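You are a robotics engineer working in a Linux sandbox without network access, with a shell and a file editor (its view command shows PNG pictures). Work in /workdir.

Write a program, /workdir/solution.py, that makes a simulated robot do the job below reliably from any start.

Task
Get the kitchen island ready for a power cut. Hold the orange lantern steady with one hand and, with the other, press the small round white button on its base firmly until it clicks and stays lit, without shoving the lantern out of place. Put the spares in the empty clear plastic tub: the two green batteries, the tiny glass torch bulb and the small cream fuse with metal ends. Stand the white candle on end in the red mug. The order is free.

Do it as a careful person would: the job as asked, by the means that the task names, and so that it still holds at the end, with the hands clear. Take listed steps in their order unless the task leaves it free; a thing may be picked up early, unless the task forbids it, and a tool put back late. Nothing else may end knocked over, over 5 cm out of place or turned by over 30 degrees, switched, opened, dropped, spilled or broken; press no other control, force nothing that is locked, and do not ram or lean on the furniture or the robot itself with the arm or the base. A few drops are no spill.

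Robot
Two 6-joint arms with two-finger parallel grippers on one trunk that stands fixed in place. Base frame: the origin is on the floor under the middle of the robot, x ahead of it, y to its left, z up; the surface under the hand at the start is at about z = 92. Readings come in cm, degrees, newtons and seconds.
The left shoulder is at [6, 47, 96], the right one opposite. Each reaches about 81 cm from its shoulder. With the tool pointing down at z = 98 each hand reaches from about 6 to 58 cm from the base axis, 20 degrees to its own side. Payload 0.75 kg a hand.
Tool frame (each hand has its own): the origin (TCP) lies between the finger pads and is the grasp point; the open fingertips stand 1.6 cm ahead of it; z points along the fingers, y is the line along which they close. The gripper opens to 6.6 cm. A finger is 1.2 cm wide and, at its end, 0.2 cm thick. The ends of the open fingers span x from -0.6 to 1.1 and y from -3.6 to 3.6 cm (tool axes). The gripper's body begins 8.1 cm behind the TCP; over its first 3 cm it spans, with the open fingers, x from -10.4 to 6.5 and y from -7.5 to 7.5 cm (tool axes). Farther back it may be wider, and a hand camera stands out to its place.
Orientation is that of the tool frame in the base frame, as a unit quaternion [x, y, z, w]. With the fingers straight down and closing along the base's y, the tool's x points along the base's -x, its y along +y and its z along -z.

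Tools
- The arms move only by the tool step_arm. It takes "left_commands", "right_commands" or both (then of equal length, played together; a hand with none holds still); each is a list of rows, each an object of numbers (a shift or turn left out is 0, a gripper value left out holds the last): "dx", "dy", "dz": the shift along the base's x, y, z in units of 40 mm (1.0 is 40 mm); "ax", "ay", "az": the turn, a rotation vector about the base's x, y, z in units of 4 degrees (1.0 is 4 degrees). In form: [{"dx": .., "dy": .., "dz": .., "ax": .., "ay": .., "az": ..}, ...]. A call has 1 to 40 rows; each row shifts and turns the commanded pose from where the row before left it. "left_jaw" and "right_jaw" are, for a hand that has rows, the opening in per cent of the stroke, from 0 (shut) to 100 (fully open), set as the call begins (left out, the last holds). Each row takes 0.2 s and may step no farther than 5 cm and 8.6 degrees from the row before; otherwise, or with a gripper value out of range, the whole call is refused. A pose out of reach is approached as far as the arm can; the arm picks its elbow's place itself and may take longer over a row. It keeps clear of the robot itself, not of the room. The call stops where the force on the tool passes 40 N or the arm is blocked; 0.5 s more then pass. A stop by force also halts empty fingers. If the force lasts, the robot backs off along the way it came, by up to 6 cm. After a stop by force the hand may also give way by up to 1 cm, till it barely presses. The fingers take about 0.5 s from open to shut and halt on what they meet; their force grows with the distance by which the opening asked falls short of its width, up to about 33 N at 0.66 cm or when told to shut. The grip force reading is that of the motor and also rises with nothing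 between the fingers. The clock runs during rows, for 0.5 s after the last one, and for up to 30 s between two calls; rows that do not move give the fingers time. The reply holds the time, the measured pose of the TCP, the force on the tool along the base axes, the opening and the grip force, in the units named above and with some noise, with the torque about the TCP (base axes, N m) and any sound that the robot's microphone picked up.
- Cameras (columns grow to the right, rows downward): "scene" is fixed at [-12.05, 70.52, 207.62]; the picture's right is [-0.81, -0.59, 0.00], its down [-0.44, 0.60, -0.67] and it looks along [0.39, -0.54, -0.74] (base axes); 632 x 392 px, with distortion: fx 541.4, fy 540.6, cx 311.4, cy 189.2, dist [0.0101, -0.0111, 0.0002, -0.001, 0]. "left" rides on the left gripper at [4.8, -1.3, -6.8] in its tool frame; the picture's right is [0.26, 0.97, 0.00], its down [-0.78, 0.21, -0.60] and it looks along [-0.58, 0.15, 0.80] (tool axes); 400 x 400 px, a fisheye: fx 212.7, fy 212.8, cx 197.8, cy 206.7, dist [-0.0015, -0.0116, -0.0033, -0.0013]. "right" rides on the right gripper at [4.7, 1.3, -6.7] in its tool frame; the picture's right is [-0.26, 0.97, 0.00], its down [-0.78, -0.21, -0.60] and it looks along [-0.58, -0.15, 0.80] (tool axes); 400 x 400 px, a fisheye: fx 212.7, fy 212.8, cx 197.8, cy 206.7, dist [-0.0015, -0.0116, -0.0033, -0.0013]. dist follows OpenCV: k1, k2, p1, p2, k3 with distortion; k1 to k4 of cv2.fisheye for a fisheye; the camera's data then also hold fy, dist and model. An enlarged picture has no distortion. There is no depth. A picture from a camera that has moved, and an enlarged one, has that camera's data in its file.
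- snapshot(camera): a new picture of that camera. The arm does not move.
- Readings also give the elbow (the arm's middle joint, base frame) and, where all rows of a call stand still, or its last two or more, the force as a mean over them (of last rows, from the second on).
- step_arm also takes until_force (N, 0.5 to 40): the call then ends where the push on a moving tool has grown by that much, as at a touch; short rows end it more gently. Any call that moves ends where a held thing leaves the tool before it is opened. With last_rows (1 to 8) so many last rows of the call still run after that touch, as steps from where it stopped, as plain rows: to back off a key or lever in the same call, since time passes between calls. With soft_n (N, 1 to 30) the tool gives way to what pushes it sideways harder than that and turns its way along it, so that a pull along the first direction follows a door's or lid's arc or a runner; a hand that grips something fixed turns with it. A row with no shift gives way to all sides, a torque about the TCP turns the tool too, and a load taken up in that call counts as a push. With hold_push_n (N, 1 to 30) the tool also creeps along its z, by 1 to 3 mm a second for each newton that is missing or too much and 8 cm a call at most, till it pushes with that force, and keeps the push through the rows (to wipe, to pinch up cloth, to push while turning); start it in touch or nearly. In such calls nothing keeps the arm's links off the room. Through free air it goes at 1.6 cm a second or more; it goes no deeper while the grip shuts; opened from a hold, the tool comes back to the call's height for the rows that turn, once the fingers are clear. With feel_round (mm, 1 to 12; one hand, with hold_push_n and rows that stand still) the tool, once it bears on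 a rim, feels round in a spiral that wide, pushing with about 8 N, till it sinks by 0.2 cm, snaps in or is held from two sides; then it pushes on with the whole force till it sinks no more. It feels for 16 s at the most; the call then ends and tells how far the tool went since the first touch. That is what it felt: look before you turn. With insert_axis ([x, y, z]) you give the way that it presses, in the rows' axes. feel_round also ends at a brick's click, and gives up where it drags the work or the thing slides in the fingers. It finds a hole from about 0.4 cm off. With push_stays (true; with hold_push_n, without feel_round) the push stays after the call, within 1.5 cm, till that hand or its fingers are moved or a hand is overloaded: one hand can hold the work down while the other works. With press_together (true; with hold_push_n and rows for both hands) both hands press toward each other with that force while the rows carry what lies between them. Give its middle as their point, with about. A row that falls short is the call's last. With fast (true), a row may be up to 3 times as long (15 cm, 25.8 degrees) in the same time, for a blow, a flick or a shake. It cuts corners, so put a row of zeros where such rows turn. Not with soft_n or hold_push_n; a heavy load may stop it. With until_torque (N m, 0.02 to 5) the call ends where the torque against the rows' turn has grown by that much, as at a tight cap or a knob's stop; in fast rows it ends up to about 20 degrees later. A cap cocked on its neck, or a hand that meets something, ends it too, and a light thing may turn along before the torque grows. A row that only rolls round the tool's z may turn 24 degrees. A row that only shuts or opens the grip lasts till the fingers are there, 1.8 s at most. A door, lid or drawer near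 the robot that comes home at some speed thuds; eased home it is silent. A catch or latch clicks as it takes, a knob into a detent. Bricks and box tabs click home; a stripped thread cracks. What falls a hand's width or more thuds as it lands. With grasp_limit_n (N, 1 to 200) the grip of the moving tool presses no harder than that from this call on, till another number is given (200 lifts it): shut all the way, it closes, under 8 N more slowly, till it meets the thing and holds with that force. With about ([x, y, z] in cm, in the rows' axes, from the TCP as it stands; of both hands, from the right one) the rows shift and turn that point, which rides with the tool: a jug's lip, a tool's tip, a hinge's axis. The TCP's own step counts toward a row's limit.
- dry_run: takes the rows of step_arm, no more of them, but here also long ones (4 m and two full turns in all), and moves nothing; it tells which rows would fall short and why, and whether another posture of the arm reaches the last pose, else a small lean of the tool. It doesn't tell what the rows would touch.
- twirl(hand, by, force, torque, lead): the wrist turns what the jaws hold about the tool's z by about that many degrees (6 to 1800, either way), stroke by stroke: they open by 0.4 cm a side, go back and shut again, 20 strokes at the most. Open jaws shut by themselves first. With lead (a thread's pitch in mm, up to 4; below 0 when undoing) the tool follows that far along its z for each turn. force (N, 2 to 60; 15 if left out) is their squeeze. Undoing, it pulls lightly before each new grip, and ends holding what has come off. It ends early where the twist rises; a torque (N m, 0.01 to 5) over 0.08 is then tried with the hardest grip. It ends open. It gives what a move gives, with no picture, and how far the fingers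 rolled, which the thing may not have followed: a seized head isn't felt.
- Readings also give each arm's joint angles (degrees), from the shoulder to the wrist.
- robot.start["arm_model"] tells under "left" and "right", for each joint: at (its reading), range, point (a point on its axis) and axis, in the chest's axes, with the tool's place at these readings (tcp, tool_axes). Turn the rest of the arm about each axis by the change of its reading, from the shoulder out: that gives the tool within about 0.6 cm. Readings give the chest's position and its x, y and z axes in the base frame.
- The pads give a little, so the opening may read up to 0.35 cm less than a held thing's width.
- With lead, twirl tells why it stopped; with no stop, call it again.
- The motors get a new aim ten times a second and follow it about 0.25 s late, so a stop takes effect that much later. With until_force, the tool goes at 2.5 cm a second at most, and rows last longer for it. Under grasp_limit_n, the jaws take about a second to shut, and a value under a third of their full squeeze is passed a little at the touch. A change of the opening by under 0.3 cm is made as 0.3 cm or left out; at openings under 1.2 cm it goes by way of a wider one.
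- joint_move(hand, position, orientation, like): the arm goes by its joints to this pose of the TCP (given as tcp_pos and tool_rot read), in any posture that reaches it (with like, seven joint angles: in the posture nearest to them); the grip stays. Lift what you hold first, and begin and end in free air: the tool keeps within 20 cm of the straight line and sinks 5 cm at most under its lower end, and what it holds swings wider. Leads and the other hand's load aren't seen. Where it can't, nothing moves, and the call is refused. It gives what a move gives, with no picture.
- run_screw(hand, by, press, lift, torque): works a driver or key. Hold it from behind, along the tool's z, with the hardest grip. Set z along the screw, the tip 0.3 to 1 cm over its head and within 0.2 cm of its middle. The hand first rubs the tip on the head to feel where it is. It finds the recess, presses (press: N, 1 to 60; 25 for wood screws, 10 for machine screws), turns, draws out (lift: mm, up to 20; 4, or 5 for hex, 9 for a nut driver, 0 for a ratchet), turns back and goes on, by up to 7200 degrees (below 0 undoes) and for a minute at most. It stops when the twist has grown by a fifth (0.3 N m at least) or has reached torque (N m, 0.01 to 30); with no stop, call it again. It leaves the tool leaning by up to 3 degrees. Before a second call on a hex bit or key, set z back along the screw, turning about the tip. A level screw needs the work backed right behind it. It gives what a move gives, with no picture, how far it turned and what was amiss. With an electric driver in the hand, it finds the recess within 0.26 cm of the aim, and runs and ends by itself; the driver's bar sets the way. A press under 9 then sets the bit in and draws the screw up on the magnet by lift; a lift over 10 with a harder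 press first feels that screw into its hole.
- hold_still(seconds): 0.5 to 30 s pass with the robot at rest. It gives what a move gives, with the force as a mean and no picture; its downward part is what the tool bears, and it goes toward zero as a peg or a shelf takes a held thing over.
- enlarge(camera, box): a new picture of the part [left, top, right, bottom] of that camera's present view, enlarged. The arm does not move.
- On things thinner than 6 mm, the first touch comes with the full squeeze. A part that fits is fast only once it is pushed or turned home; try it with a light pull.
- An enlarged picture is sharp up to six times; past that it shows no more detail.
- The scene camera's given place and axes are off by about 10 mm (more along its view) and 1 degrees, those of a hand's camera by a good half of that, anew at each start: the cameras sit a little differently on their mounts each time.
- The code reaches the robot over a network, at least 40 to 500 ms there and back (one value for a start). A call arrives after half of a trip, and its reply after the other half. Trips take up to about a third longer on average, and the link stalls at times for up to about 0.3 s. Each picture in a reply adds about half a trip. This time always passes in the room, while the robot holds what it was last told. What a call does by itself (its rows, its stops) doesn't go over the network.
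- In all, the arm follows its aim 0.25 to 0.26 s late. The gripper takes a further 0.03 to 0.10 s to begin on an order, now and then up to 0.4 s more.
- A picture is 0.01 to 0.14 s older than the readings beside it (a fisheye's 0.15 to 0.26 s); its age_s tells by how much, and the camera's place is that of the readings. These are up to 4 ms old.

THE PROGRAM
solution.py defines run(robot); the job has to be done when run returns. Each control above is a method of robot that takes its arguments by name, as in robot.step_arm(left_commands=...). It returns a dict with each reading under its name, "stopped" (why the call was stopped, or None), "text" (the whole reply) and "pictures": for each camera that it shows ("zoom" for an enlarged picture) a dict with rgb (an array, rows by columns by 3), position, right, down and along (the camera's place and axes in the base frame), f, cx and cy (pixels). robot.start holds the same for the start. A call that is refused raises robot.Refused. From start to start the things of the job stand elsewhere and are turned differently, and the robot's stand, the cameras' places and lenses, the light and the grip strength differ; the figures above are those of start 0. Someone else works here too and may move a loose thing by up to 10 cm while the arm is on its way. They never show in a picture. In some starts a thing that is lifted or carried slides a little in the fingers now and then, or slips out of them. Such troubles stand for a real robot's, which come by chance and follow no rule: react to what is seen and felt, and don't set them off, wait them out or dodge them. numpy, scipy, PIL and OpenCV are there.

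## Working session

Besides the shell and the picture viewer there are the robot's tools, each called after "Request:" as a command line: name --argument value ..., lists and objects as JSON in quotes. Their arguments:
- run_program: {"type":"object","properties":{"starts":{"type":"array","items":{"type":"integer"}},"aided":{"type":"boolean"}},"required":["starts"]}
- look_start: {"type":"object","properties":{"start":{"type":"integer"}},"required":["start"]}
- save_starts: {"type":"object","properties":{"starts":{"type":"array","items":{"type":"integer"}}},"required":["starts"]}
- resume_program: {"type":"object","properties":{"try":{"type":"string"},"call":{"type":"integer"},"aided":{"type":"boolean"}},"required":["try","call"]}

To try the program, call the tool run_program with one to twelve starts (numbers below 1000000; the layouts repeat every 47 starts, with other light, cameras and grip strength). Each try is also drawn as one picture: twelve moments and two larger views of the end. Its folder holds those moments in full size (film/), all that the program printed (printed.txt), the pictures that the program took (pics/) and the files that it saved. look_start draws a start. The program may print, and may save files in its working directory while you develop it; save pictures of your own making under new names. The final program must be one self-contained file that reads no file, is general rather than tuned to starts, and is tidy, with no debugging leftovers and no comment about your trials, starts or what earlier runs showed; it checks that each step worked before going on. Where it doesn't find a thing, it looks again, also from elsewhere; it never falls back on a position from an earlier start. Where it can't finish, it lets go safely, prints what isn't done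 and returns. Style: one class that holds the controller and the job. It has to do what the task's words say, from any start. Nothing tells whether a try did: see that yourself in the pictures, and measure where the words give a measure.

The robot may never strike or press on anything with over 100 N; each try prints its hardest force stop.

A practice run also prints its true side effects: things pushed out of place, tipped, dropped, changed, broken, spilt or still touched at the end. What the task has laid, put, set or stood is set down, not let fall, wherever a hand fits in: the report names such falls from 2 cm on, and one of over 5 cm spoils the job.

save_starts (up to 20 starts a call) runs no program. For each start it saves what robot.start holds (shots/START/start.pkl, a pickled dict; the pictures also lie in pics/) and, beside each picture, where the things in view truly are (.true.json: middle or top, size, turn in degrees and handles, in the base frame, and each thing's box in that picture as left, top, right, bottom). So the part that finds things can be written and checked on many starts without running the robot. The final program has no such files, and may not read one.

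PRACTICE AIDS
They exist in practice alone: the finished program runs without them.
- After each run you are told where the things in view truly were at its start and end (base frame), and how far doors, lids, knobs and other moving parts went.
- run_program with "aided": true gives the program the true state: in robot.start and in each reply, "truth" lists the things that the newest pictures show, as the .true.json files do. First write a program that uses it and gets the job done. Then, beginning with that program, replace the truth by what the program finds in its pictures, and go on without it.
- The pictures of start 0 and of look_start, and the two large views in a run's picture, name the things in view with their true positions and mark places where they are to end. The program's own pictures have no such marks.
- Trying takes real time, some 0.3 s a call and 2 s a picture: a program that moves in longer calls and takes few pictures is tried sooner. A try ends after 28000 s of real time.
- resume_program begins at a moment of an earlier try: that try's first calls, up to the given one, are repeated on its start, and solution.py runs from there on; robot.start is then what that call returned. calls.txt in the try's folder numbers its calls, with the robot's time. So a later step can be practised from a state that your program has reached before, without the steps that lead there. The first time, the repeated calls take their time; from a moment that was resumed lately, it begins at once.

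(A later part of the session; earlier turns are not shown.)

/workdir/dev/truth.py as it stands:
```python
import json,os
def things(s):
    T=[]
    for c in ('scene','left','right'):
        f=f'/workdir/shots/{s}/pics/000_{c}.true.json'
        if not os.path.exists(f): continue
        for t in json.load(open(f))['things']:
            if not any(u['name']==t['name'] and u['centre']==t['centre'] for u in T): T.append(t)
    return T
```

```bash
cd /workdir; cat src/50_see.py src/60_track.py
```

```text
    # -- seeing

    def mask_arms(self, view, own=None):
        """Marks the robot's arms as hiding the room, then takes the view's colour balance."""
        for arm in self.arms:
            q = self.joints(arm)
            load = arm.held.spheres if arm.held else np.zeros((0, 4))
            centres, radii = arm_spheres(arm, q, arm.opening, load)
            if arm is own:
                tcp, tool = self.pose(arm)
                for side in (-1, 1):
                    paint(view.seen, project(view, tcp + finger_outline(side, arm.opening) @ tool.T), 0)
                first = len(radii) - len(load)
                centres, radii = np.vstack([centres[:8], centres[first:]]), np.r_[radii[:8], radii[first:]]
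            for centre, radius in zip(centres, radii + 0.6 * (arm is not own)):
                if unit(centre - view.position) @ view.axes[:, 2] > 0.3:
                    paint(view.seen, project(view, ring(centre, centre - view.position, 1.15 * radius, 12)), 0)
        if view.model == "fisheye":
            rows, cols = np.indices(view.seen.shape)
            off_centre = np.hypot(cols - view.centre[0], rows - view.centre[1])
            view.seen[(off_centre > view.focal[0]) | (rows > view.centre[1] + 0.58 * view.focal[1])] = 0
        view.seen = grow(view.seen, -2)
        view.white = worktop_colour(view)
        return view

    def scene_picture(self, picture):
        return moved(make_view(picture), self.scene_error)

    def scene_view(self, points, detail=0.09):
        """One view of some points, joined from enlargements that resolve detail cm."""
        whole = self.scene_picture(self.robot.start["pictures"]["scene"])
        size = np.array(whole.rgb.shape[1::-1])
        zoom = np.clip(np.median(length(points - whole.position)) / whole.focal[0] / detail, 1.2, 5.8)
        pixels = np.clip(project(whole, points.reshape(-1, 3)), 0, size - 1)
        pixels = pixels[((pixels > 0) & (pixels < size - 1)).all(1)]
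        if not len(pixels):
            return None
        tile, low, high = size / zoom, pixels.min(0) - 2, pixels.max(0) + 2
        tiles = []
        for top in spaced(low[1], high[1], tile[1]):
            row = pixels[(pixels[:, 1] >= top) & (pixels[:, 1] <= top + tile[1]), 0]
            for left in spaced(row.min() - 2, row.max() + 2, tile[0]) if len(row) else ():
                corner = np.clip([left, top], 0, size - tile)
                box = np.round(np.r_[corner, corner + tile]).astype(int).tolist()
                tiles.append(self.scene_picture(self.call("enlarge", camera="scene", box=box)["pictures"]["zoom"]))
        return self.mask_arms(tiles[0] if len(tiles) == 1 else mosaic(tiles, whole))

    def hand_picture(self, arm, picture):
        """A hand camera's picture, placed where the camera is thought to be."""
        view = make_view(picture)
        view.read_axes, read_tool = view.axes, view.axes @ arm.lens_axes.T
        view.motors = self.read_joints(arm, (view.position - read_tool @ arm.lens, read_tool))
        tcp, tool = self.pose(arm, view.motors + arm.offsets)
        view.position, view.axes = tcp + tool @ (arm.lens + arm.lens_error), tool @ arm.lens_axes
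        view.arm, view.points = arm, None
        return self.mask_arms(view, arm)

    def magnified(self, view, point, radius):
        """An enlargement round a point of the view that a hand camera has just taken."""
        half = np.clip(radius * view.focal[0] / length(point - view.position), 34, 150)
        middle = np.clip(project(view, point), half, view.rgb.shape[0] - half)
        box = np.round(np.r_[middle - half, middle + half]).astype(int).tolist()
        zoom = make_view(self.call("enlarge", camera=view.arm.name, box=box)["pictures"]["zoom"])
        zoom.position, zoom.axes = view.position, view.axes @ view.read_axes.T @ zoom.axes
        return self.mask_arms(zoom, view.arm)

    def tool_of(self, view):
        """The tool's pose, from the pose of its camera."""
        tool = view.axes @ view.arm.lens_axes.T
        return view.position - tool @ (view.arm.lens + view.arm.lens_error), tool

    def learn_pose(self, view):
        """Refits an arm's joint offsets to all its registered views, and keeps what the newest leaves over."""
        arm = view.arm
        arm.fixes.append((view.motors, *self.tool_of(view)))
        motors, tcps, tools = (np.array(part) for part in zip(*arm.fixes))

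        def misfit(offsets):
            tcp, tool = forward(arm, motors + offsets)
            return np.hstack([tcps - tcp, turn_between(tool, tools)])

        arm.offsets = least_squares(lambda offsets: np.r_[(misfit(offsets) / POSE_SPREAD).ravel(), offsets / JOINT_SPREAD],
                                    arm.offsets, loss="soft_l1").x
        arm.slip = misfit(arm.offsets)[-1]

    def extend_chart(self, view):
        """Adds what a view shows of the grain where the chart has none yet."""
        found = grain(view)
        if found is not None:
            window, points, _, pattern, _ = found
            steep = length((points - view.position)[..., :2]) < (view.position[2] - TOP) * (2.2 if view.model is None else 1.2)
            blank = (self.chart[window] == 0) & (points[..., 0] > self.edge + 0.6)
            self.chart[window] = np.where(blank & steep, pattern, self.chart[window])

    def glance(self, arm):
        return self.hand_picture(arm, self.call("snapshot", camera=arm.name)["pictures"][arm.name])

    def snap(self, arm):
        """Takes a hand picture and, where the chart allows, corrects the hand's pose by it."""
        view = self.glance(arm)
        fixed = register(self.chart, view, 1.0 if len(arm.fixes) > 2 else 2.5)
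        if fixed is None:
            return view
        self.learn_pose(fixed)
        if fixed.position[2] > TOP + 14:
            self.extend_chart(fixed)
        return fixed

    def vantage(self, arm, point, distance, toward=-UP, slant=30, without=()):
        """A posture from which the hand camera sees a point well, looking roughly along toward, or None."""
        count = 2500
        rays = unit(toward + self.random.normal(0, np.radians(slant) / 1.5, (count, 3)))
        beside_fingers = unit(arm.lens_axes @ [0, -0.42, 1])
        tools = frame(rays, self.random.normal(size=(count, 3))) @ frame(beside_fingers, [0, 1.0, 0]).T
        lenses = point - rays * distance * self.random.uniform(0.9, 1.25, (count, 1))
        q, ease = self.postures(arm, lenses - tools @ arm.lens, tools)
        cost = length(rays - toward) * 60 / slant + effort(self.joints(arm), q) + 0.1 * np.maximum(12 - ease, 0)
        solids = self.solids(arm, without)
        for i in [i for i in np.argsort(cost) if ease[i] > 2][:150]:
            sight = np.linspace(point - 2.5 * rays[i], lenses[i], 25)
            if clearance(sight, 0, solids) > 0.7 and self.gap(arm, q[i], self.solids(arm)) > 3:
                return q[i]
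        return None

    def look_at(self, arm, point, distance, **options):
        """Brings a hand camera to see a point and takes a picture, or gives None."""
        for _ in range(2):
            posture = self.vantage(arm, point, distance, **options)
            path = None if posture is None else self.route(arm, posture)
            if path is not None:
                self.travel(arm, posture, path)
                return self.snap(arm)
        return None

    # -- the first survey

    def survey(self):
        """Charts the worktop, calibrates the cameras and finds the things."""
        glimpses = [self.hand_picture(arm, self.robot.start["pictures"][arm.name]) for arm in self.arms]
        for arm in self.arms:
            folded = self.rest_posture(arm)
            self.drive(arm, [np.r_[self.joints(arm)[0], folded[1:]], folded])
        scene = self.scene_view(plane_grid(WORK_LOW, (WORK_HIGH - WORK_LOW).astype(int) // 2 + 1, cell=2))
        self.edge = front_edge(scene)
        self.extend_chart(scene)
        self.things = [thing for thing in [self.detect("lantern", [scene])] if thing]
        views = [register(self.chart, view, 3.0) for view in glimpses]
        for arm, glimpse, first in zip(self.arms, glimpses, views[:]):
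            if first is not None:
                self.learn_pose(first)
            own = [glimpse]
            for inward, aside in ((18, 42), (17, 22), (9, 6)):
                spot = at_height([self.edge + inward, aside * np.sign(arm.shoulder[1])], 0)
                own.append(self.look_at(arm, spot, 30))
            self.calibrate_friction(arm)
            self.park(arm)
            own = [view for view in own if view is not None]
            self.calibrate_lens(arm, own)
            views += own[1:]
        self.take_stock(self.calibrate_scene(scene, [view for view in views if view and view.points is not None]))

    def calibrate_lens(self, arm, views):
        """Finds where the hand camera truly sits on its hand."""
        for _ in range(3):
            in_tool = [SimpleNamespace(**{**vars(view), "position": arm.lens, "axes": arm.lens_axes}) for view in views]
            error = camera_offset(in_tool, arm.opening)
            if error is not None:
                arm.lens_error = error
                return
            spot = at_height([self.edge + 8, arm.shoulder[1] * self.random.uniform(0.7, 1.1)], 0)
            views = views + [view for view in [self.look_at(arm, spot, 18)] if view is not None]
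        raise Setback(f"the {arm.name} camera does not show the fingertips")

    def calibrate_scene(self, scene, views):
        """Fits the scene camera's pose to the hand views, redraws the chart and gives all views anew."""
        picks = [np.linspace(0, len(view.points) - 1, 40).astype(int) for view in views]

        def placed(values):
            camera, result = moved(scene, values[:6]), []
            for i, view in enumerate(views):
                arm, first = view.arm, 6 + 6 * (view.arm is self.arms[1])
                tcp, tool = forward(arm, view.motors + values[first:first + 6])
                rays = (view.points[picks[i]] - scene.position) @ scene.axes @ camera.axes.T
                lens = SimpleNamespace(**{**vars(view), "position": tcp + tool @ (arm.lens + arm.lens_error),
                                          "axes": tool @ arm.lens_axes})
                result.append((moved(lens, values[18 + 6 * i:24 + 6 * i]),
                               camera.position + rays * (TOP - camera.position[2]) / rays[:, 2:]))
            return result

        spread = np.r_[np.ones(6), JOINT_SPREAD, JOINT_SPREAD, np.tile(POSE_SPREAD, len(views))]

        def misfit(values):
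            errors = [project(view, points) - view.pixels[pick] for (view, points), pick in zip(placed(values), picks)]
            return np.r_[np.ravel(errors) / 0.7, values / spread]

        start = np.r_[np.zeros(6), self.arms[0].offsets, self.arms[1].offsets, np.zeros(6 * len(views))]
        values = least_squares(misfit, start, method="lm", x_scale=spread, max_nfev=12 * len(start)).x
        self.scene_error = values[:6]
        scene, views = moved(scene, values[:6]), [view for view, _ in placed(values)]
        self.chart[:], self.edge = 0, front_edge(scene)
        for arm in self.arms:
            arm.fixes = []
        for view in [scene] + views:
            self.extend_chart(view)
        for view in views:
            self.learn_pose(view)
        return [scene] + views

    # -- keeping track of the things

    def known(self, kind):
        """The first thing of a kind that is known and not yet where it belongs, or None."""
        return next((thing for thing in self.things if thing.kind.endswith(kind) and not thing.home), None)

    def contents(self, kind):
        """The things that have been put in the tub or the mug."""
        return [thing for thing in self.things if thing.home and kind == ("mug" if thing.kind.endswith("candle") else "tub")]

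    def unhidden(self, views, without=(), point=None):
        """Views in which the known things, or those in front of a point, count as unseen."""
        return [hiding(view, [thing for thing in self.besides(without) if point is None or thing.kind == "battery"
                              or length(thing.centre - view.position) < length(point - view.position) + 3])
                for view in views]

    def detect(self, kind, views, point=None, reach=13.0, without=()):
        """Finds a thing of a kind, besides the known ones, near a point or anywhere. Gives None if there is none."""
        low, high = np.array([self.edge - 1, WORK_LOW[1]]), np.array([self.edge + FREE_DEPTH + 4, WORK_HIGH[1]])
        if point is not None:
            low, high = np.maximum(low, point[:2] - reach), np.minimum(high, point[:2] + reach)
        taken = [cylinder(*on(thing, part[:2]), part[2]) for thing in self.besides(without) for part in SHAPES[thing.kind]]
        if not views or (high - low).min() < 1:
            return None
        views = self.unhidden(views, without)
        thing = likeliest(kind, views, low, high, lambda spots: clearance(spots[..., None, :], 0, taken) > 0.4, self.random)
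        if thing is None or thing.score < ENOUGH[kind]:
            return None
        if kind == "lantern" and facing_evidence(thing, views) < 0:
            thing.yaw = wrap(thing.yaw + 180)
        return thing

    def sight(self, kind, views, point, **options):
        """Like detect, but finds a battery whether it stands or lies."""
        shapes = ("battery", "lying battery") if kind.endswith("battery") else (kind,)
        found = [self.detect(shape, views, point, **options) for shape in shapes]
        views = self.unhidden(views, options.get("without", ()))
        return max(filter(None, found), key=lambda thing: agreement(thing, views) + 0.1 * (thing.kind == "battery"), default=None)

    def take_stock(self, views):
        """Finds all things in the views of the survey."""
        self.things = []
        for kind in ("lantern", "mug", "battery", "battery", "tub", "candle", "fuse", "bulb"):
            self.things += [thing for thing in [self.detect(kind, views)] if thing]

    def review(self, view=None):
        """Notes where a tall thing has been moved to, by a view or a new one of the scene camera."""
        view = view or self.mask_arms(self.scene_picture(self.call("snapshot", camera="scene")["pictures"]["scene"]))
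        for thing in self.things:
            if thing.kind in ("lantern", "mug", "battery") and not thing.home:
                if settle(thing, [view], 0.5, self.random).score < 0.6 * ENOUGH[thing.kind]:
                    found = self.detect(thing.kind, [view], thing.centre, without=[thing])
                    if found and found.score > 1.25 * ENOUGH[thing.kind] and length(found.centre - thing.centre) > 2.5:
                        thing.centre, thing.yaw = found.centre, found.yaw

    def obtain(self, kind):
        """A thing of a kind that is yet to be dealt with. If none is known it is searched for, ever more widely."""
        last, views = self.last_seen.get(kind), []
        spots = [] if last is None else [last] * 2
        spots += [at_height([self.edge + self.random.uniform(8, 22), y], 0) for y in (20, -5, 42, -30, -50, 8, -18, 30)]
        for count, spot in enumerate(spots):
            if self.known(kind) or self.vain_searches.count(kind) > 2:
                break
            near = last if count < 2 else None
            for arm in sorted(self.arms, key=lambda arm: length(arm.shoulder - spot))[:1 + (count == 1)]:
                self.park(self.other(arm))
                toward = unit(spot - arm.shoulder + self.random.normal(0, 25, 3) - 90 * UP)
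                views += [view for view in [self.look_at(arm, spot, 27, toward=toward)] if view]
            if count in (0, 2):
                self.park(arm)
                corner, size = (WORK_LOW, WORK_HIGH - WORK_LOW) if near is None else (near[:2] - 13, np.full(2, 26))
                views += [view for view in [self.scene_view(plane_grid(corner, size.astype(int) // 2 + 1, cell=2))] if view]
            thing = self.sight(kind, views, near)
            if thing:
                thing.credit = 2 * (last is not None and length(thing.centre - last) < 1.5)
                for content in self.contents(kind):
                    content.centre = content.centre + thing.centre - last
                self.things.append(thing)
        if not self.known(kind):
            self.vain_searches.append(kind)
            raise Setback(f"no {kind} is to be seen")
        return self.known(kind)

    def forget(self, thing):
        self.things, self.last_seen[thing.kind.split()[-1]] = self.besides([thing]), thing.centre

    def confirm(self, thing, views):
        """Corrects a thing's pose by close views. It is a setback if they do not show it there."""
        views = self.unhidden(filter(None, views), [thing] + self.contents(thing.kind) * (thing.kind == "tub"), thing.centre)
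        found = settle(thing, views, 0.7, self.random, both_ends=len(views) > 1)
        if found.score > 0.8 * ENOUGH[thing.kind] and length(found.centre - thing.centre) < 2.5:
            thing.centre, thing.yaw = found.centre, found.yaw
        elif thing.credit:
            thing.credit -= 1
        else:
            self.forget(thing)
            raise Setback(f"the {thing.kind} does not show where it was")

    def overview(self, thing):
        """An enlargement of a thing from the scene camera."""
        reach, height = size_of(thing.kind)[1] + 3, max(part[3][2] for part in LOOKS[thing.kind]) + 2
        return self.scene_view(thing.centre + [[x, y, z] for x in (-reach, reach) for y in (-reach, reach) for z in (0, height)],
                               detail=0.13)

    def look_at_end(self, candle, side):
        """A view of one end of the candle from somewhere above, and an enlargement of that end."""
        tip = on(candle, [8 * side, 0, 1.05])
        arm = min(self.arms, key=lambda arm: length(arm.shoulder - tip))
        self.park(self.other(arm))
        view = self.look_at(arm, tip, 15, toward=unit(self.random.normal(-UP, 0.2)), slant=20, without=[candle])
        if view is None:
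            raise Setback("the candle's end cannot be seen")
        self.confirm(candle, [view])
        return view, self.magnified(view, on(candle, [8 * side, 0, 1.05]), 2.8)

    def find_wick(self, candle):
        """Looks at both ends of the candle until the wick shows, and turns the candle's frame so that x points to it."""
        clarity = np.zeros(2)
        for _ in range(4):
            views, ends = zip(*[self.look_at_end(candle, side) for side in (1, -1)])
            self.confirm(candle, views)
            clarity += [wick_contrast(end, on(candle, [8 * side, 0, 1.05]), side * heading(candle.yaw))
                        for end, side in zip(ends, (1, -1))]
            if clarity.max() > 0.08 + 2 * clarity.min():
                break
        candle.yaw = wrap(candle.yaw + 180 * (clarity[1] > clarity[0]))
```

```bash
cd /workdir; ls runs/022_start29 runs/022_start29/film | head -50; sed -n '/ 190  /,/ 345  /p' runs/022_start29/log.txt | cut -c1-220 | head -120
```

```text
runs/022_start29:
calls.txt
film
film.png
job.py
log.pkl
log.txt
pics
printed.txt
solution.py
survey.pkl

runs/022_start29/film:
00_0s.png
01_580s.png
02_757s.png
03_822s.png
04_901s.png
05_944s.png
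06_971s.png
07_1010s.png
08_1051s.png
09_1069s.png
10_1091s.png
11_1101s.png
 190    343s  detect lantern ('lantern(62.5,-1.9,0.0,-36)', 0.59, 'err(0.4,-0.3,-1) z13.4 t0')
 190    343s  see_lantern lantern(62.5,-1.9,0.0,-37) 0.56 err(0.4,-0.3,-2) z13.4 t0
 190    343s  plan_press none
 190    343s  pressing_pose lantern(62.5,-1.9,0.0,-37) -> lantern(61.8,-2.9,0.0,225)
 191    343s  detect lantern ('lantern(62.5,-1.9,0.0,-36)', 0.58, 'err(0.4,-0.3,-1) z13.4 t0')
 191    343s  see_lantern lantern(62.5,-1.9,0.0,-37) 0.55 err(0.4,-0.3,-2) z13.4 t0
 191    343s  plan_stroke right 1/17 lift 0 cost 18.6 y_z 1.00
 191    343s  stroke lantern * *
 191    343s   take_handle right lantern *
 192    358s    jaw right 3.8 -> 3.81 F 0.2 tip [ 26.53 -47.06  25.85] z [ 0.33 -0.   -0.94] q [  1. -36.  97.  -1.  99.   1.]
 194    362s    detect lantern ('lantern(62.5,-1.9,0.0,-37)', 0.58, 'err(0.4,-0.3,-2) z13.4 t0')
 194    362s    see_lantern lantern(62.5,-1.9,0.0,-37) 0.54 err(0.4,-0.3,-2) z13.4 t0
 201    372s    jaw right 0 -> 0.75 F 22.2 tip [63.31 -1.72 26.12] z [ 0.59  0.81 -0.01] q [32. 37. 49. 80. 23. 11.]
 202    372s   take_handle seen lantern(62.2,-2.3,-0.3,-36) 0.32 [([62.0, -1.7, 105.5], -35.0, 1), -0.0]
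 205    376s   bear [0. 0. 6.] moved [-0.06  0.01  0.21] F [ -2.94  -0.96 -13.38] [([62.0, -1.7, 105.7], -35.0, 1), -0.0]
 207    377s   before set down [([62.3, -2.3, 105.5], -41.0, 1), -0.0] 0.75
 209    379s   bear [0. 0. 0.] moved [ 0.   -0.   -0.02] F [-6.81 -6.39  5.72] [([62.3, -2.3, 105.5], -41.0, 1), -0.0]
 209    379s   release right 3.8
 210    381s    jaw right 3.8 -> 3.84 F 0.1 tip [63.73 -2.51 26.15] z [ 0.67  0.74 -0.  ] q [33. 35. 53. 82. 14.  9.]
 213    386s   let_go_of_handle [([62.5, -2.2, 105.4], -41.0, 0), -0.0]
 215    391s  detect lantern ('lantern(62.8,-2.4,0.0,-42)', 0.59, 'err(0.3,-0.2,-1) z13.4 t0')
 215    391s  see_lantern lantern(62.7,-2.3,0.0,-42) 0.58 err(0.2,-0.1,-1) z13.4 t0
 215    391s  plan_stroke right 1/16 lift 0 cost 18.2 y_z 1.00
 215    391s  stroke lantern * *
 215    391s   take_handle right lantern *
 217    397s    detect lantern ('lantern(62.8,-2.4,0.0,-42)', 0.59, 'err(0.3,-0.2,-1) z13.4 t0')
 217    397s    see_lantern lantern(62.7,-2.4,0.0,-42) 0.58 err(0.2,-0.2,-1) z13.4 t0
 221    404s    jaw right 0 -> 0.97 F 22.2 tip [63.86 -2.36 26.1 ] z [0.6  0.8  0.03] q [31. 37. 50. 89. 22.  1.]
 222    404s   take_handle seen lantern(62.5,-3.0,-0.1,-41) 0.20 [([62.5, -2.2, 105.4], -41.0, 0), -0.0]
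 224    406s   bear [0. 0. 6.] moved [-0.02  0.02  0.02] F [21.29 10.79 -8.6 ] [([62.5, -2.2, 105.4], -41.0, 0), -0.0]
 226    407s   before set down [([62.5, -2.3, 105.4], -45.0, 0), -0.0] 0.97
 228    409s   bear [0. 0. 0.] moved [-0.04 -0.06 -0.03] F [-6.09 -3.86  5.22] [([62.5, -2.3, 105.4], -45.0, 0), -0.0]
 228    409s   release right 3.8
 229    412s    jaw right 3.8 -> 3.77 F 0.1 tip [63.87 -2.66 26.1 ] z [0.67 0.74 0.02] q [33. 35. 54. 92. 14. -2.]
 232    416s   let_go_of_handle [([62.5, -2.3, 105.4], -45.0, 0), -0.0]
 234    421s  detect lantern ('lantern(62.7,-2.4,0.0,-45)', 0.56, 'err(0.2,-0.1,0) z13.4 t0')
 234    421s  see_lantern lantern(62.5,-2.2,0.0,-46) 0.52 err(0.0,0.1,-1) z13.4 t0
 234    421s  plan_stroke right 1/15 lift 0 cost 18.5 y_z 1.00
 234    421s  stroke lantern * *
 234    421s   take_handle right lantern *
 236    426s    detect lantern ('lantern(62.6,-2.3,0.0,-46)', 0.53, 'err(0.1,-0.0,-1) z13.4 t0')
 236    426s    see_lantern lantern(62.5,-2.2,0.0,-46) 0.52 err(0.0,0.1,-1) z13.4 t0
 240    433s    jaw right 0 -> 0.99 F 21.9 tip [63.9  -2.67 26.11] z [0.6  0.8  0.03] q [31. 37. 51. 90. 22. -0.]
 241    433s   take_handle seen lantern(62.4,-3.2,-0.1,-47) 0.24 [([62.5, -2.3, 105.4], -45.0, 0), -0.0]
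 244    437s   bear [0. 0. 6.] moved [-0.02  0.01  0.04] F [  7.8    4.62 -13.57] [([62.5, -2.3, 105.4], -45.0, 0), -0.0]
 246    438s   before set down [([62.7, -2.7, 105.4], -50.0, 0), -0.0] 0.99
 248    440s   bear [0. 0. 0.] moved [-0.   -0.05 -0.01] F [4.92 3.07 4.01] [([62.7, -2.8, 105.4], -50.0, 0), -0.0]
 248    440s   release right 3.8
 249    442s    jaw right 3.8 -> 3.77 F 0.0 tip [64.13 -3.27 26.27] z [0.69 0.72 0.03] q [33. 34. 55. 96. 13. -6.]
 252    447s   let_go_of_handle [([62.7, -2.7, 105.4], -50.0, 0), -0.0]
 254    452s  detect lantern ('lantern(62.8,-2.8,0.0,-51)', 0.55, 'err(0.1,-0.1,-1) z13.4 t0')
 254    452s  see_lantern lantern(62.8,-2.8,0.0,-52) 0.55 err(0.1,-0.1,-2) z13.4 t0
 254    452s  plan_stroke right 2/14 lift 0 cost 9.6 y_z 0.99
 254    452s  stroke lantern * *
 254    452s   take_handle right lantern *
 256    458s    detect lantern ('lantern(62.8,-2.8,0.0,-51)', 0.52, 'err(0.1,-0.1,-1) z13.4 t0')
 256    458s    see_lantern lantern(62.7,-2.7,0.0,-51) 0.50 err(0.0,0.0,-1) z13.4 t0
 263    467s    jaw right 0 -> 0.97 F 22.1 tip [63.93 -2.94 26.21] z [0.51 0.86 0.11] q [ 28.  40.  49. 100.  31. -10.]
 264    467s   take_handle seen lantern(62.7,-3.1,-0.6,-50) 0.23 [([62.7, -2.7, 105.4], -50.0, 0), -0.0]
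 267    471s   bear [0. 0. 6.] moved [-0.41  0.49  0.07] F [21.87 12.26 -6.84] [([62.4, -2.3, 105.5], -50.0, 1), -0.0]
 269    474s   before set down [([62.4, -2.8, 105.5], -54.0, 1), -0.0] 0.99
 271    475s   bear [0. 0. 0.] moved [ 0.11 -0.01 -0.04] F [-8.27 -9.18  6.23] [([62.5, -2.8, 105.5], -54.0, 1), -0.0]
 271    475s   release right 3.8
 272    478s    jaw right 3.8 -> 3.77 F 0.1 tip [63.7  -3.32 26.37] z [0.67 0.73 0.1 ] q [ 33.  34.  59. 121.  17. -32.]
 275    482s   let_go_of_handle [([62.6, -2.7, 105.4], -54.0, 0), -0.0]
 277    487s  detect lantern ('lantern(62.7,-2.6,0.0,-53)', 0.51, 'err(0.1,0.1,1) z13.4 t0')
 277    487s  see_lantern lantern(62.6,-2.6,0.0,-53) 0.50 err(0.0,0.1,1) z13.4 t0
 277    487s  plan_stroke right 2/14 lift 0 cost 9.6 y_z 0.99
 277    487s  stroke lantern * *
 277    487s   take_handle right lantern *
 279    493s    detect lantern ('lantern(62.6,-2.6,0.0,-53)', 0.49, 'err(-0.0,0.1,1) z13.4 t0')
 279    493s    see_lantern lantern(62.6,-2.6,0.0,-53) 0.49 err(-0.0,0.1,1) z13.4 t0
 286    502s    jaw right 0 -> 0.99 F 22.0 tip [63.77 -3.05 26.22] z [0.53 0.84 0.12] q [ 29.  39.  51. 104.  30. -16.]
 287    502s   take_handle seen lantern(62.7,-3.3,-0.6,-54) 0.22 [([62.6, -2.7, 105.4], -54.0, 0), -0.0]
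 290    506s   bear [0. 0. 6.] moved [ 0.11 -0.23  0.04] F [ -1.2    0.21 -12.54] [([62.8, -3.0, 105.4], -54.0, 0), -0.0]
 292    509s   before set down [([62.5, -3.0, 105.4], -62.0, 0), -0.0] 0.99
 294    511s   bear [0. 0. 0.] moved [ 0.03 -0.01 -0.02] F [-11.87 -12.27   4.8 ] [([62.5, -3.0, 105.4], -62.0, 0), -0.0]
 294    511s   release right 3.8
 295    513s    jaw right 3.8 -> 3.77 F 0.0 tip [63.82 -3.53 26.24] z [0.69 0.71 0.13] q [ 33.  34.  60. 132.  17. -44.]
 298    517s   let_go_of_handle [([62.4, -3.1, 105.4], -62.0, 0), -0.0]
 300    523s  detect lantern ('lantern(62.4,-2.8,0.0,-64)', 0.48, 'err(-0.0,0.3,-2) z13.4 t0')
 300    523s  see_lantern lantern(62.3,-2.8,0.0,-64) 0.48 err(-0.1,0.3,-2) z13.4 t0
 300    523s  plan_stroke right 3/12 lift 0 cost 6.0 y_z -0.98
 300    523s  stroke lantern * *
 300    523s   take_handle right lantern *
 302    529s    detect lantern ('lantern(62.6,-3.1,0.0,-63)', 0.53, 'err(0.2,-0.0,-1) z13.4 t0')
 302    529s    see_lantern lantern(62.5,-3.1,0.0,-63) 0.51 err(0.1,0.0,-1) z13.4 t0
 306    535s    jaw right 0 -> 0.99 F 22.6 tip [64.08 -4.12 25.83] z [ 0.7   0.69 -0.17] q [  34.   34.   49.   32.   20. -119.]
 307    535s   take_handle seen lantern(62.6,-4.1,-0.1,-63) 0.17 [([62.4, -3.1, 105.4], -62.0, 0), -0.0]
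 310    539s   bear [0. 0. 6.] moved [ 0.05 -0.18  0.48] F [  5.75   4.65 -10.17] [([62.7, -3.2, 105.9], -62.0, 1), -0.0]
   STOPPED 311 stopped in row 5 (right hand): the force on the tool passed its limit at 40 N (the readings are from after the stop); the commanded pose is now the measured one
 311    540s SETBACK the right arm was stopped: stopped in row 5 (right hand): the force on the tool passed its limit at 40 N (the readings are from after the stop); the commanded pose is now the measured one
 311    540s recover
 313    542s  before set down [([62.7, -3.2, 105.4], -64.0, 0), -0.0] 0.97
 315    544s  bear [0. 0. 0.] moved [ 0.02 -0.02 -0.01] F [-0.67 -1.27 -1.11] [([62.7, -3.2, 105.4], -64.0, 0), -0.0]
 315    544s  release right 3.8
 316    546s   jaw right 3.8 -> 3.77 F 0.0 tip [64.24 -4.37 25.86] z [ 0.73  0.66 -0.17] q [  34.   33.   50.   25.   19. -112.]
 319    550s  let_go_of_handle [([62.7, -3.2, 105.4], -64.0, 0), -0.0]
 321    556s light_lantern
 322    556s  detect lantern ('lantern(62.7,-3.0,0.0,-64)', 0.48, 'err(0.0,0.2,0) z13.4 t0')
 322    556s  see_lantern lantern(62.7,-3.1,0.0,-65) 0.49 err(0.0,0.1,-1) z13.4 t0
 322    556s  plan_press left 8.8 push [0.34 0.69 0.63] q [-60.  47.  61.  86.  36. -57.] hold z [ 0.02  1.   -0.04] q [ 43.  36.  50. -72.  20. -19.]
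 322    556s  pressing_pose lantern(62.7,-3.1,0.0,-65) -> lantern(62.7,-3.1,0.0,-65)
 323    556s  detect lantern ('lantern(62.7,-3.1,0.0,-64)', 0.5, 'err(-0.0,0.1,-0) z13.4 t0')
 323    556s  see_lantern lantern(62.7,-3.1,0.0,-65) 0.51 err(0.0,0.1,-1) z13.4 t0
 323    556s  plan_press left 8.4 push [0.34 0.73 0.59] q [-59.  45.  62.  80.  31. -50.] hold z [-0.38  0.91 -0.17] q [  33.   36.   45.   36.   23. -122.]
 324    562s  jaw left 0 -> 0.0 F 17.6 tip [11.16 66.75 27.21] z [ 0.08  0.32 -0.94] q [ 76. -35.  93.  -0. 102.   1.]
 324    562s  take_handle right lantern *
 326    568s   detect lantern ('lantern(62.7,-3.1,0.0,-64)', 0.5, 'err(0.0,0.1,-0) z13.4 t0')
 326    568s   see_lantern lantern(62.8,-3.2,0.0,-66) 0.53 err(0.1,-0.0,-2) z13.4 t0
 330    575s   jaw right 0 -> 0.73 F 22.1 tip [64.55 -3.1  25.8 ] z [ 0.68  0.71 -0.18] q [  33.   37.   42.   32.   24. -119.]
 331    575s  take_handle seen lantern(63.1,-3.0,0.2,-66) 0.13 [([62.8, -3.1, 105.5], -64.0, 0), -0.0]
 331    575s  route NONE
 331    575s SETBACK the left arm has no clear way
 331    575s recover
 333    578s  before set down [([62.8, -3.1, 105.5], -64.0, 0), -0.0] 0.73
 335    580s  bear [0. 0. 0.] moved [0.11 0.1  0.03] F [-26.07 -15.92  -2.82] [([62.8, -3.0, 105.5], -64.0, 1), -0.0]
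 335    580s  release right 3.8
 336    582s   jaw right 3.8 -> 3.83 F 0.0 tip [64.66 -2.97 25.83] z [ 0.68  0.71 -0.18] q [  34.   38.   41.   30.   24. -117.]
 339    587s  let_go_of_handle [([62.7, -3.1, 105.4], -64.0, 0), -0.0]
```

```bash
cd /workdir; cat dev/trace_job.py; cat dev/calls.py; cat dev/feas.py
```

```text
"""Development only: a job that logs what it does, beside the truth where there is one."""
import sys,time,pickle; sys.path.insert(0,'/workdir/dev')
import job
from job import *
import harness, aid
def name(x):
    if isinstance(x,SimpleNamespace): return getattr(x,'kind',None) or getattr(x,'name','*')
    return x if isinstance(x,(str,int,float)) else '.'
def brief(t): return f'{t.kind}({t.centre[0]:.1f},{t.centre[1]:.1f},{t.centre[2]-TOP:.1f},{t.yaw:.0f})'
class Traced(PowerCutJob):
    depth=0; truth=[]; raw=[]
    def say(s,*a): print(f'{len(s.robot.log)-1:4d} {s.robot.t:6.0f}s'+' '*s.depth,*a)
    def call(s,control,**k):
        if s.robot.t>1100: raise harness.End('time cap')
        r=super().call(control,**k)
        if r.get('truth') and r.get('pictures'): s.raw=r['truth']; s.truth=aid.from_truth(r['truth'])
        return r
    def force(s,arm): return np.array(s.reply.get(arm.name+'_mean force',s.reply[arm.name+'_ft_force']))
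    def true(s,thing):
        T=[t for t in s.truth if t.kind==thing.kind.split()[-1]]
        if not T: return '-'
        t=min(T,key=lambda t:length(t.centre-thing.centre)); d=thing.centre-t.centre
        return f'err({d[0]:.1f},{d[1]:.1f},{wrap(thing.yaw-t.yaw):.0f}) z{t.z-TOP:.1f} t{t.tilt}'
    def confirm(s,thing,views,**k):
        b=brief(thing)
        try: super().confirm(thing,views,**k)
        finally: s.say('confirm',b,'->',brief(thing),f'{s.score:.2f}','reg' if getattr(views[0],'points',None) is not None else 'UNREG',s.true(thing))
    def take_stock(s,views):
        super().take_stock(views); s.truth=aid.from_truth(s.robot.start.get('truth',[]))
        s.say('stock',len(views),'views; edge',s.edge,'scene',s.scene_error)
        for t in s.things: s.say('  ',brief(t),f'{t.score:.2f}',s.true(t))
        for v in views: v.cues={}
        pickle.dump(dict(views=views,edge=s.edge,things=s.things),open('survey.pkl','wb'))
    def set_jaw(s,arm,opening,*a):
        w=super().set_jaw(arm,opening,*a); p,R=s.pose(arm); s.say('jaw',arm.name,opening,'->',w,'F',s.reply[arm.name+'_finger_force'],'tip',p+R@TIP-TOP*UP,'z',R[:,2],'q',s.joints(arm).round(0)); return w
    def detect(s,kind,*a,**k):
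        t=super().detect(kind,*a,**k)
        if s.depth>2 or s.robot.t>70: s.say('detect',kind,t and (brief(t),round(t.score,2),s.true(t)))
        return t
    def plan_place(s,arm,thing,grasp,target,**k):
        p=super().plan_place(arm,thing,grasp,target,**k)
        s.say('plan',arm.name,len(grasp.cost),'grasps ->',name(target),p and f'{p.cost:.1f} at {p.origin-TOP*UP} z {p.tool[:,2]} roll {p.grasp.tool[2,1]:.2f}'); return p
    def lower(s,arm,tcp,*a,**k):
        h=super().lower(arm,tcp,*a,**k); s.say('lowered',s.pose(arm)[0]-tcp,'width',s.width(arm)); return h
def wrapped(m):
    f=getattr(Traced,m)
    def g(s,*a,**k):
        s.say(m,*[name(x) for x in a]); s.depth+=1
        try: return f(s,*a,**k)
        finally: s.depth-=1
    setattr(Traced,m,g)
for m in 'deliver pick put take take_handle release find_wick check_delivery unload recover stroke light_lantern restore_lantern press hold'.split():
    if hasattr(Traced,m): wrapped(m)
_settle=job.settle
def settle(*a,**k):
    t=_settle(*a,**k)
    if sys._getframe(1).f_code.co_name=='confirm': Traced.score=t.score
    return t
job.settle=settle
_w=job.wick_contrast
def wick(*a): c=_w(*a); print('      wick',round(float(c),3)); return c
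job.wick_contrast=wick
def after(m,text):
    f=getattr(Traced,m)
    def g(s,*a,**k):
        r=f(s,*a,**k); t=text(s,r,*a)
        if t: s.say(m,t)
        return r
    setattr(Traced,m,g)
def lantern_truth(s):
    if 'truth' not in s.robot.start: return ''
    s.call('snapshot',camera='scene')
    return str([(t['centre'],t.get('yaw'),t.get('tilt')) for t in s.raw if 'wind-up' in t['name']]+[t['now'] for t in s.raw if 'switch' in t['name']])
after('pressing_pose',lambda s,r,L:brief(L)+' -> '+brief(r))
after('plan_press',lambda s,r,L,*a:None if a else r and f'{r.presser.name} {r.cost:.1f} push {heading(L.yaw+90)@r.tool} q {r.posture.round(0)} hold z {r.grasp.tool[:,2]} q {r.grasp.way[0].round(0)}' or 'none')
after('plan_stroke',lambda s,r,arm,L,sh,*a:not a and r and f'{arm.name} {r.last}/{len(sh.yaws)-1} lift {sh.lift} cost {r.cost:.1f} y_z {r.grasp.tool[2,1]:.2f}')
after('find_button',lambda s,r,arm,L,tool:f'{(r[0]+touch_points(tool,r[1])-on(L,BUTTON))@about(2,L.yaw)} '+lantern_truth(s))
after('let_go_of_handle',lambda s,r,arm:lantern_truth(s))
after('bear',lambda s,r,arm,f,q:f'{f} moved {s.pose(arm)[0]-s.pose(arm,q)[0]} F {s.force(arm)} '+lantern_truth(s))
_pb=Traced.push_button
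def push_button(s,arm,tcp,inward):
    R=about(2,bearing(inward)-90)
    def shift_aim(a,aim):
        r=PowerCutJob.shift_aim(s,a,aim); s.say('  push',(s.pose(a)[0]-tcp)@R,'F',(s.force(a)@R).round(0),'heard',r.get('heard'),lantern_truth(s) if s.clicked or r.get('heard') else ''); return r
    s.shift_aim=shift_aim
    try: _pb(s,arm,tcp,inward)
    finally: del s.shift_aim
Traced.push_button=push_button
_sl=Traced.let_go_of_handle
def let_go_of_handle(s,arm): s.say('before set down',lantern_truth(s),s.width(arm)); _sl(s,arm)
Traced.let_go_of_handle=let_go_of_handle
after('see_lantern',lambda s,r:brief(r)+f' {r.score:.2f} '+s.true(r))
after('take_handle',lambda s,r,*a:'seen '+brief(r)+f' {r.score:.2f} '+lantern_truth(s))
def report(s,trouble):
    import traceback
    s.say('SETBACK',trouble)
    if not isinstance(trouble,(Setback,s.robot.Refused)): traceback.print_exc(file=sys.stdout)
Traced.report=report
after('shows_inside',lambda s,r,t,c,v:f'{brief(t)} {r} '+s.true(t))
after('route',lambda s,r,arm,*a:'NONE' if r is None else len(r)>2 and f'{len(r)} legs')
import sys,pickle,numpy as np
np.set_printoptions(suppress=True,linewidth=200,precision=2)
log=pickle.load(open(sys.argv[1]+'/log.pkl','rb')); a=sys.argv[2]
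for i in range(int(sys.argv[3]),int(sys.argv[4])):
    m,k,r=log[i]; rows=k.get(a+'_commands',[])
    d=4*np.array([[x.get(c,0) for c in('dx','dy','dz')] for x in rows]).sum(0) if rows else ''
    print(i,m[:5],len(rows),d,'->',np.array(r.get(a+'_tcp_pos',[])),np.array(r.get(a+'_ft_force',[])).round(0),r.get(a+'_width'),r.get('stopped') or '',r.get('heard') or '')
import sys,pickle,time; sys.path.insert(0,'/workdir/dev')
from job import *
import truth,aid
np.set_printoptions(precision=1,suppress=True,linewidth=200)
class F(PowerCutJob):
    def joints(s,arm): return s.rest[arm.name]
def make(s):
    j=F(SimpleNamespace(start=pickle.load(open(f'/workdir/shots/{s}/start.pkl','rb')))); j.rest={a.name:j.rest_posture(a) for a in j.arms}
    T=truth.things(s); j.things=aid.from_truth(T)
    dr=[t for t in T if 'drawer' in t['name'] and t.get('handles')]; gl=[t for t in T if t['name']=='juice glass']
    j.edge=pickle.load(open('/workdir/dev/edges.pkl','rb'))[s]
    return j
if __name__=='__main__':
  for s in map(int,sys.argv[1:]):
    j=make(s); t0=time.time()
    j.things=[t for t in j.things if t.kind in('lantern','tub','mug')]
    m=j.known('mug'); j.things.append(make_thing('standing candle',m.centre))
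    L=j.known('lantern'); j.lantern_place=make_thing('lantern',L.centre,L.yaw)
    g=j.pressing_pose(L); t1=time.time()-t0; p=j.plan_press(g); out=''
    if g is not L:
        for n in range(8):
            if length(g.centre-L.centre)<0.1 and abs(wrap(g.yaw-L.yaw))<1: break
            sh=j.plan_shift(L,g); st=sh and cheapest(j.plan_stroke(a,L,sh) for a in j.arms)
            if not st: out+=' STUCK'; break
            out+=f' [{st.arm.name[0]} {st.last}/{len(sh.yaws)-1} lift{sh.lift} y{st.grasp.tool[2,1]:.1f} b{st.grasp.way[0,2]:.0f}]'; L.centre,L.yaw=sh.centres[st.last],sh.yaws[st.last]
    P=j.lantern_place
    print(f'{s:2d} e{j.edge:.0f} {t1:.0f}s L{P.centre[:2]}{P.yaw:.0f} shift {length(g.centre-P.centre):.1f} turn {wrap(g.yaw-P.yaw):.0f}',p and f'{p.presser.name} {p.cost:.1f} bend {p.posture[2]:.0f}/{p.grasp.way[0,2]:.0f}',out,flush=True)
```

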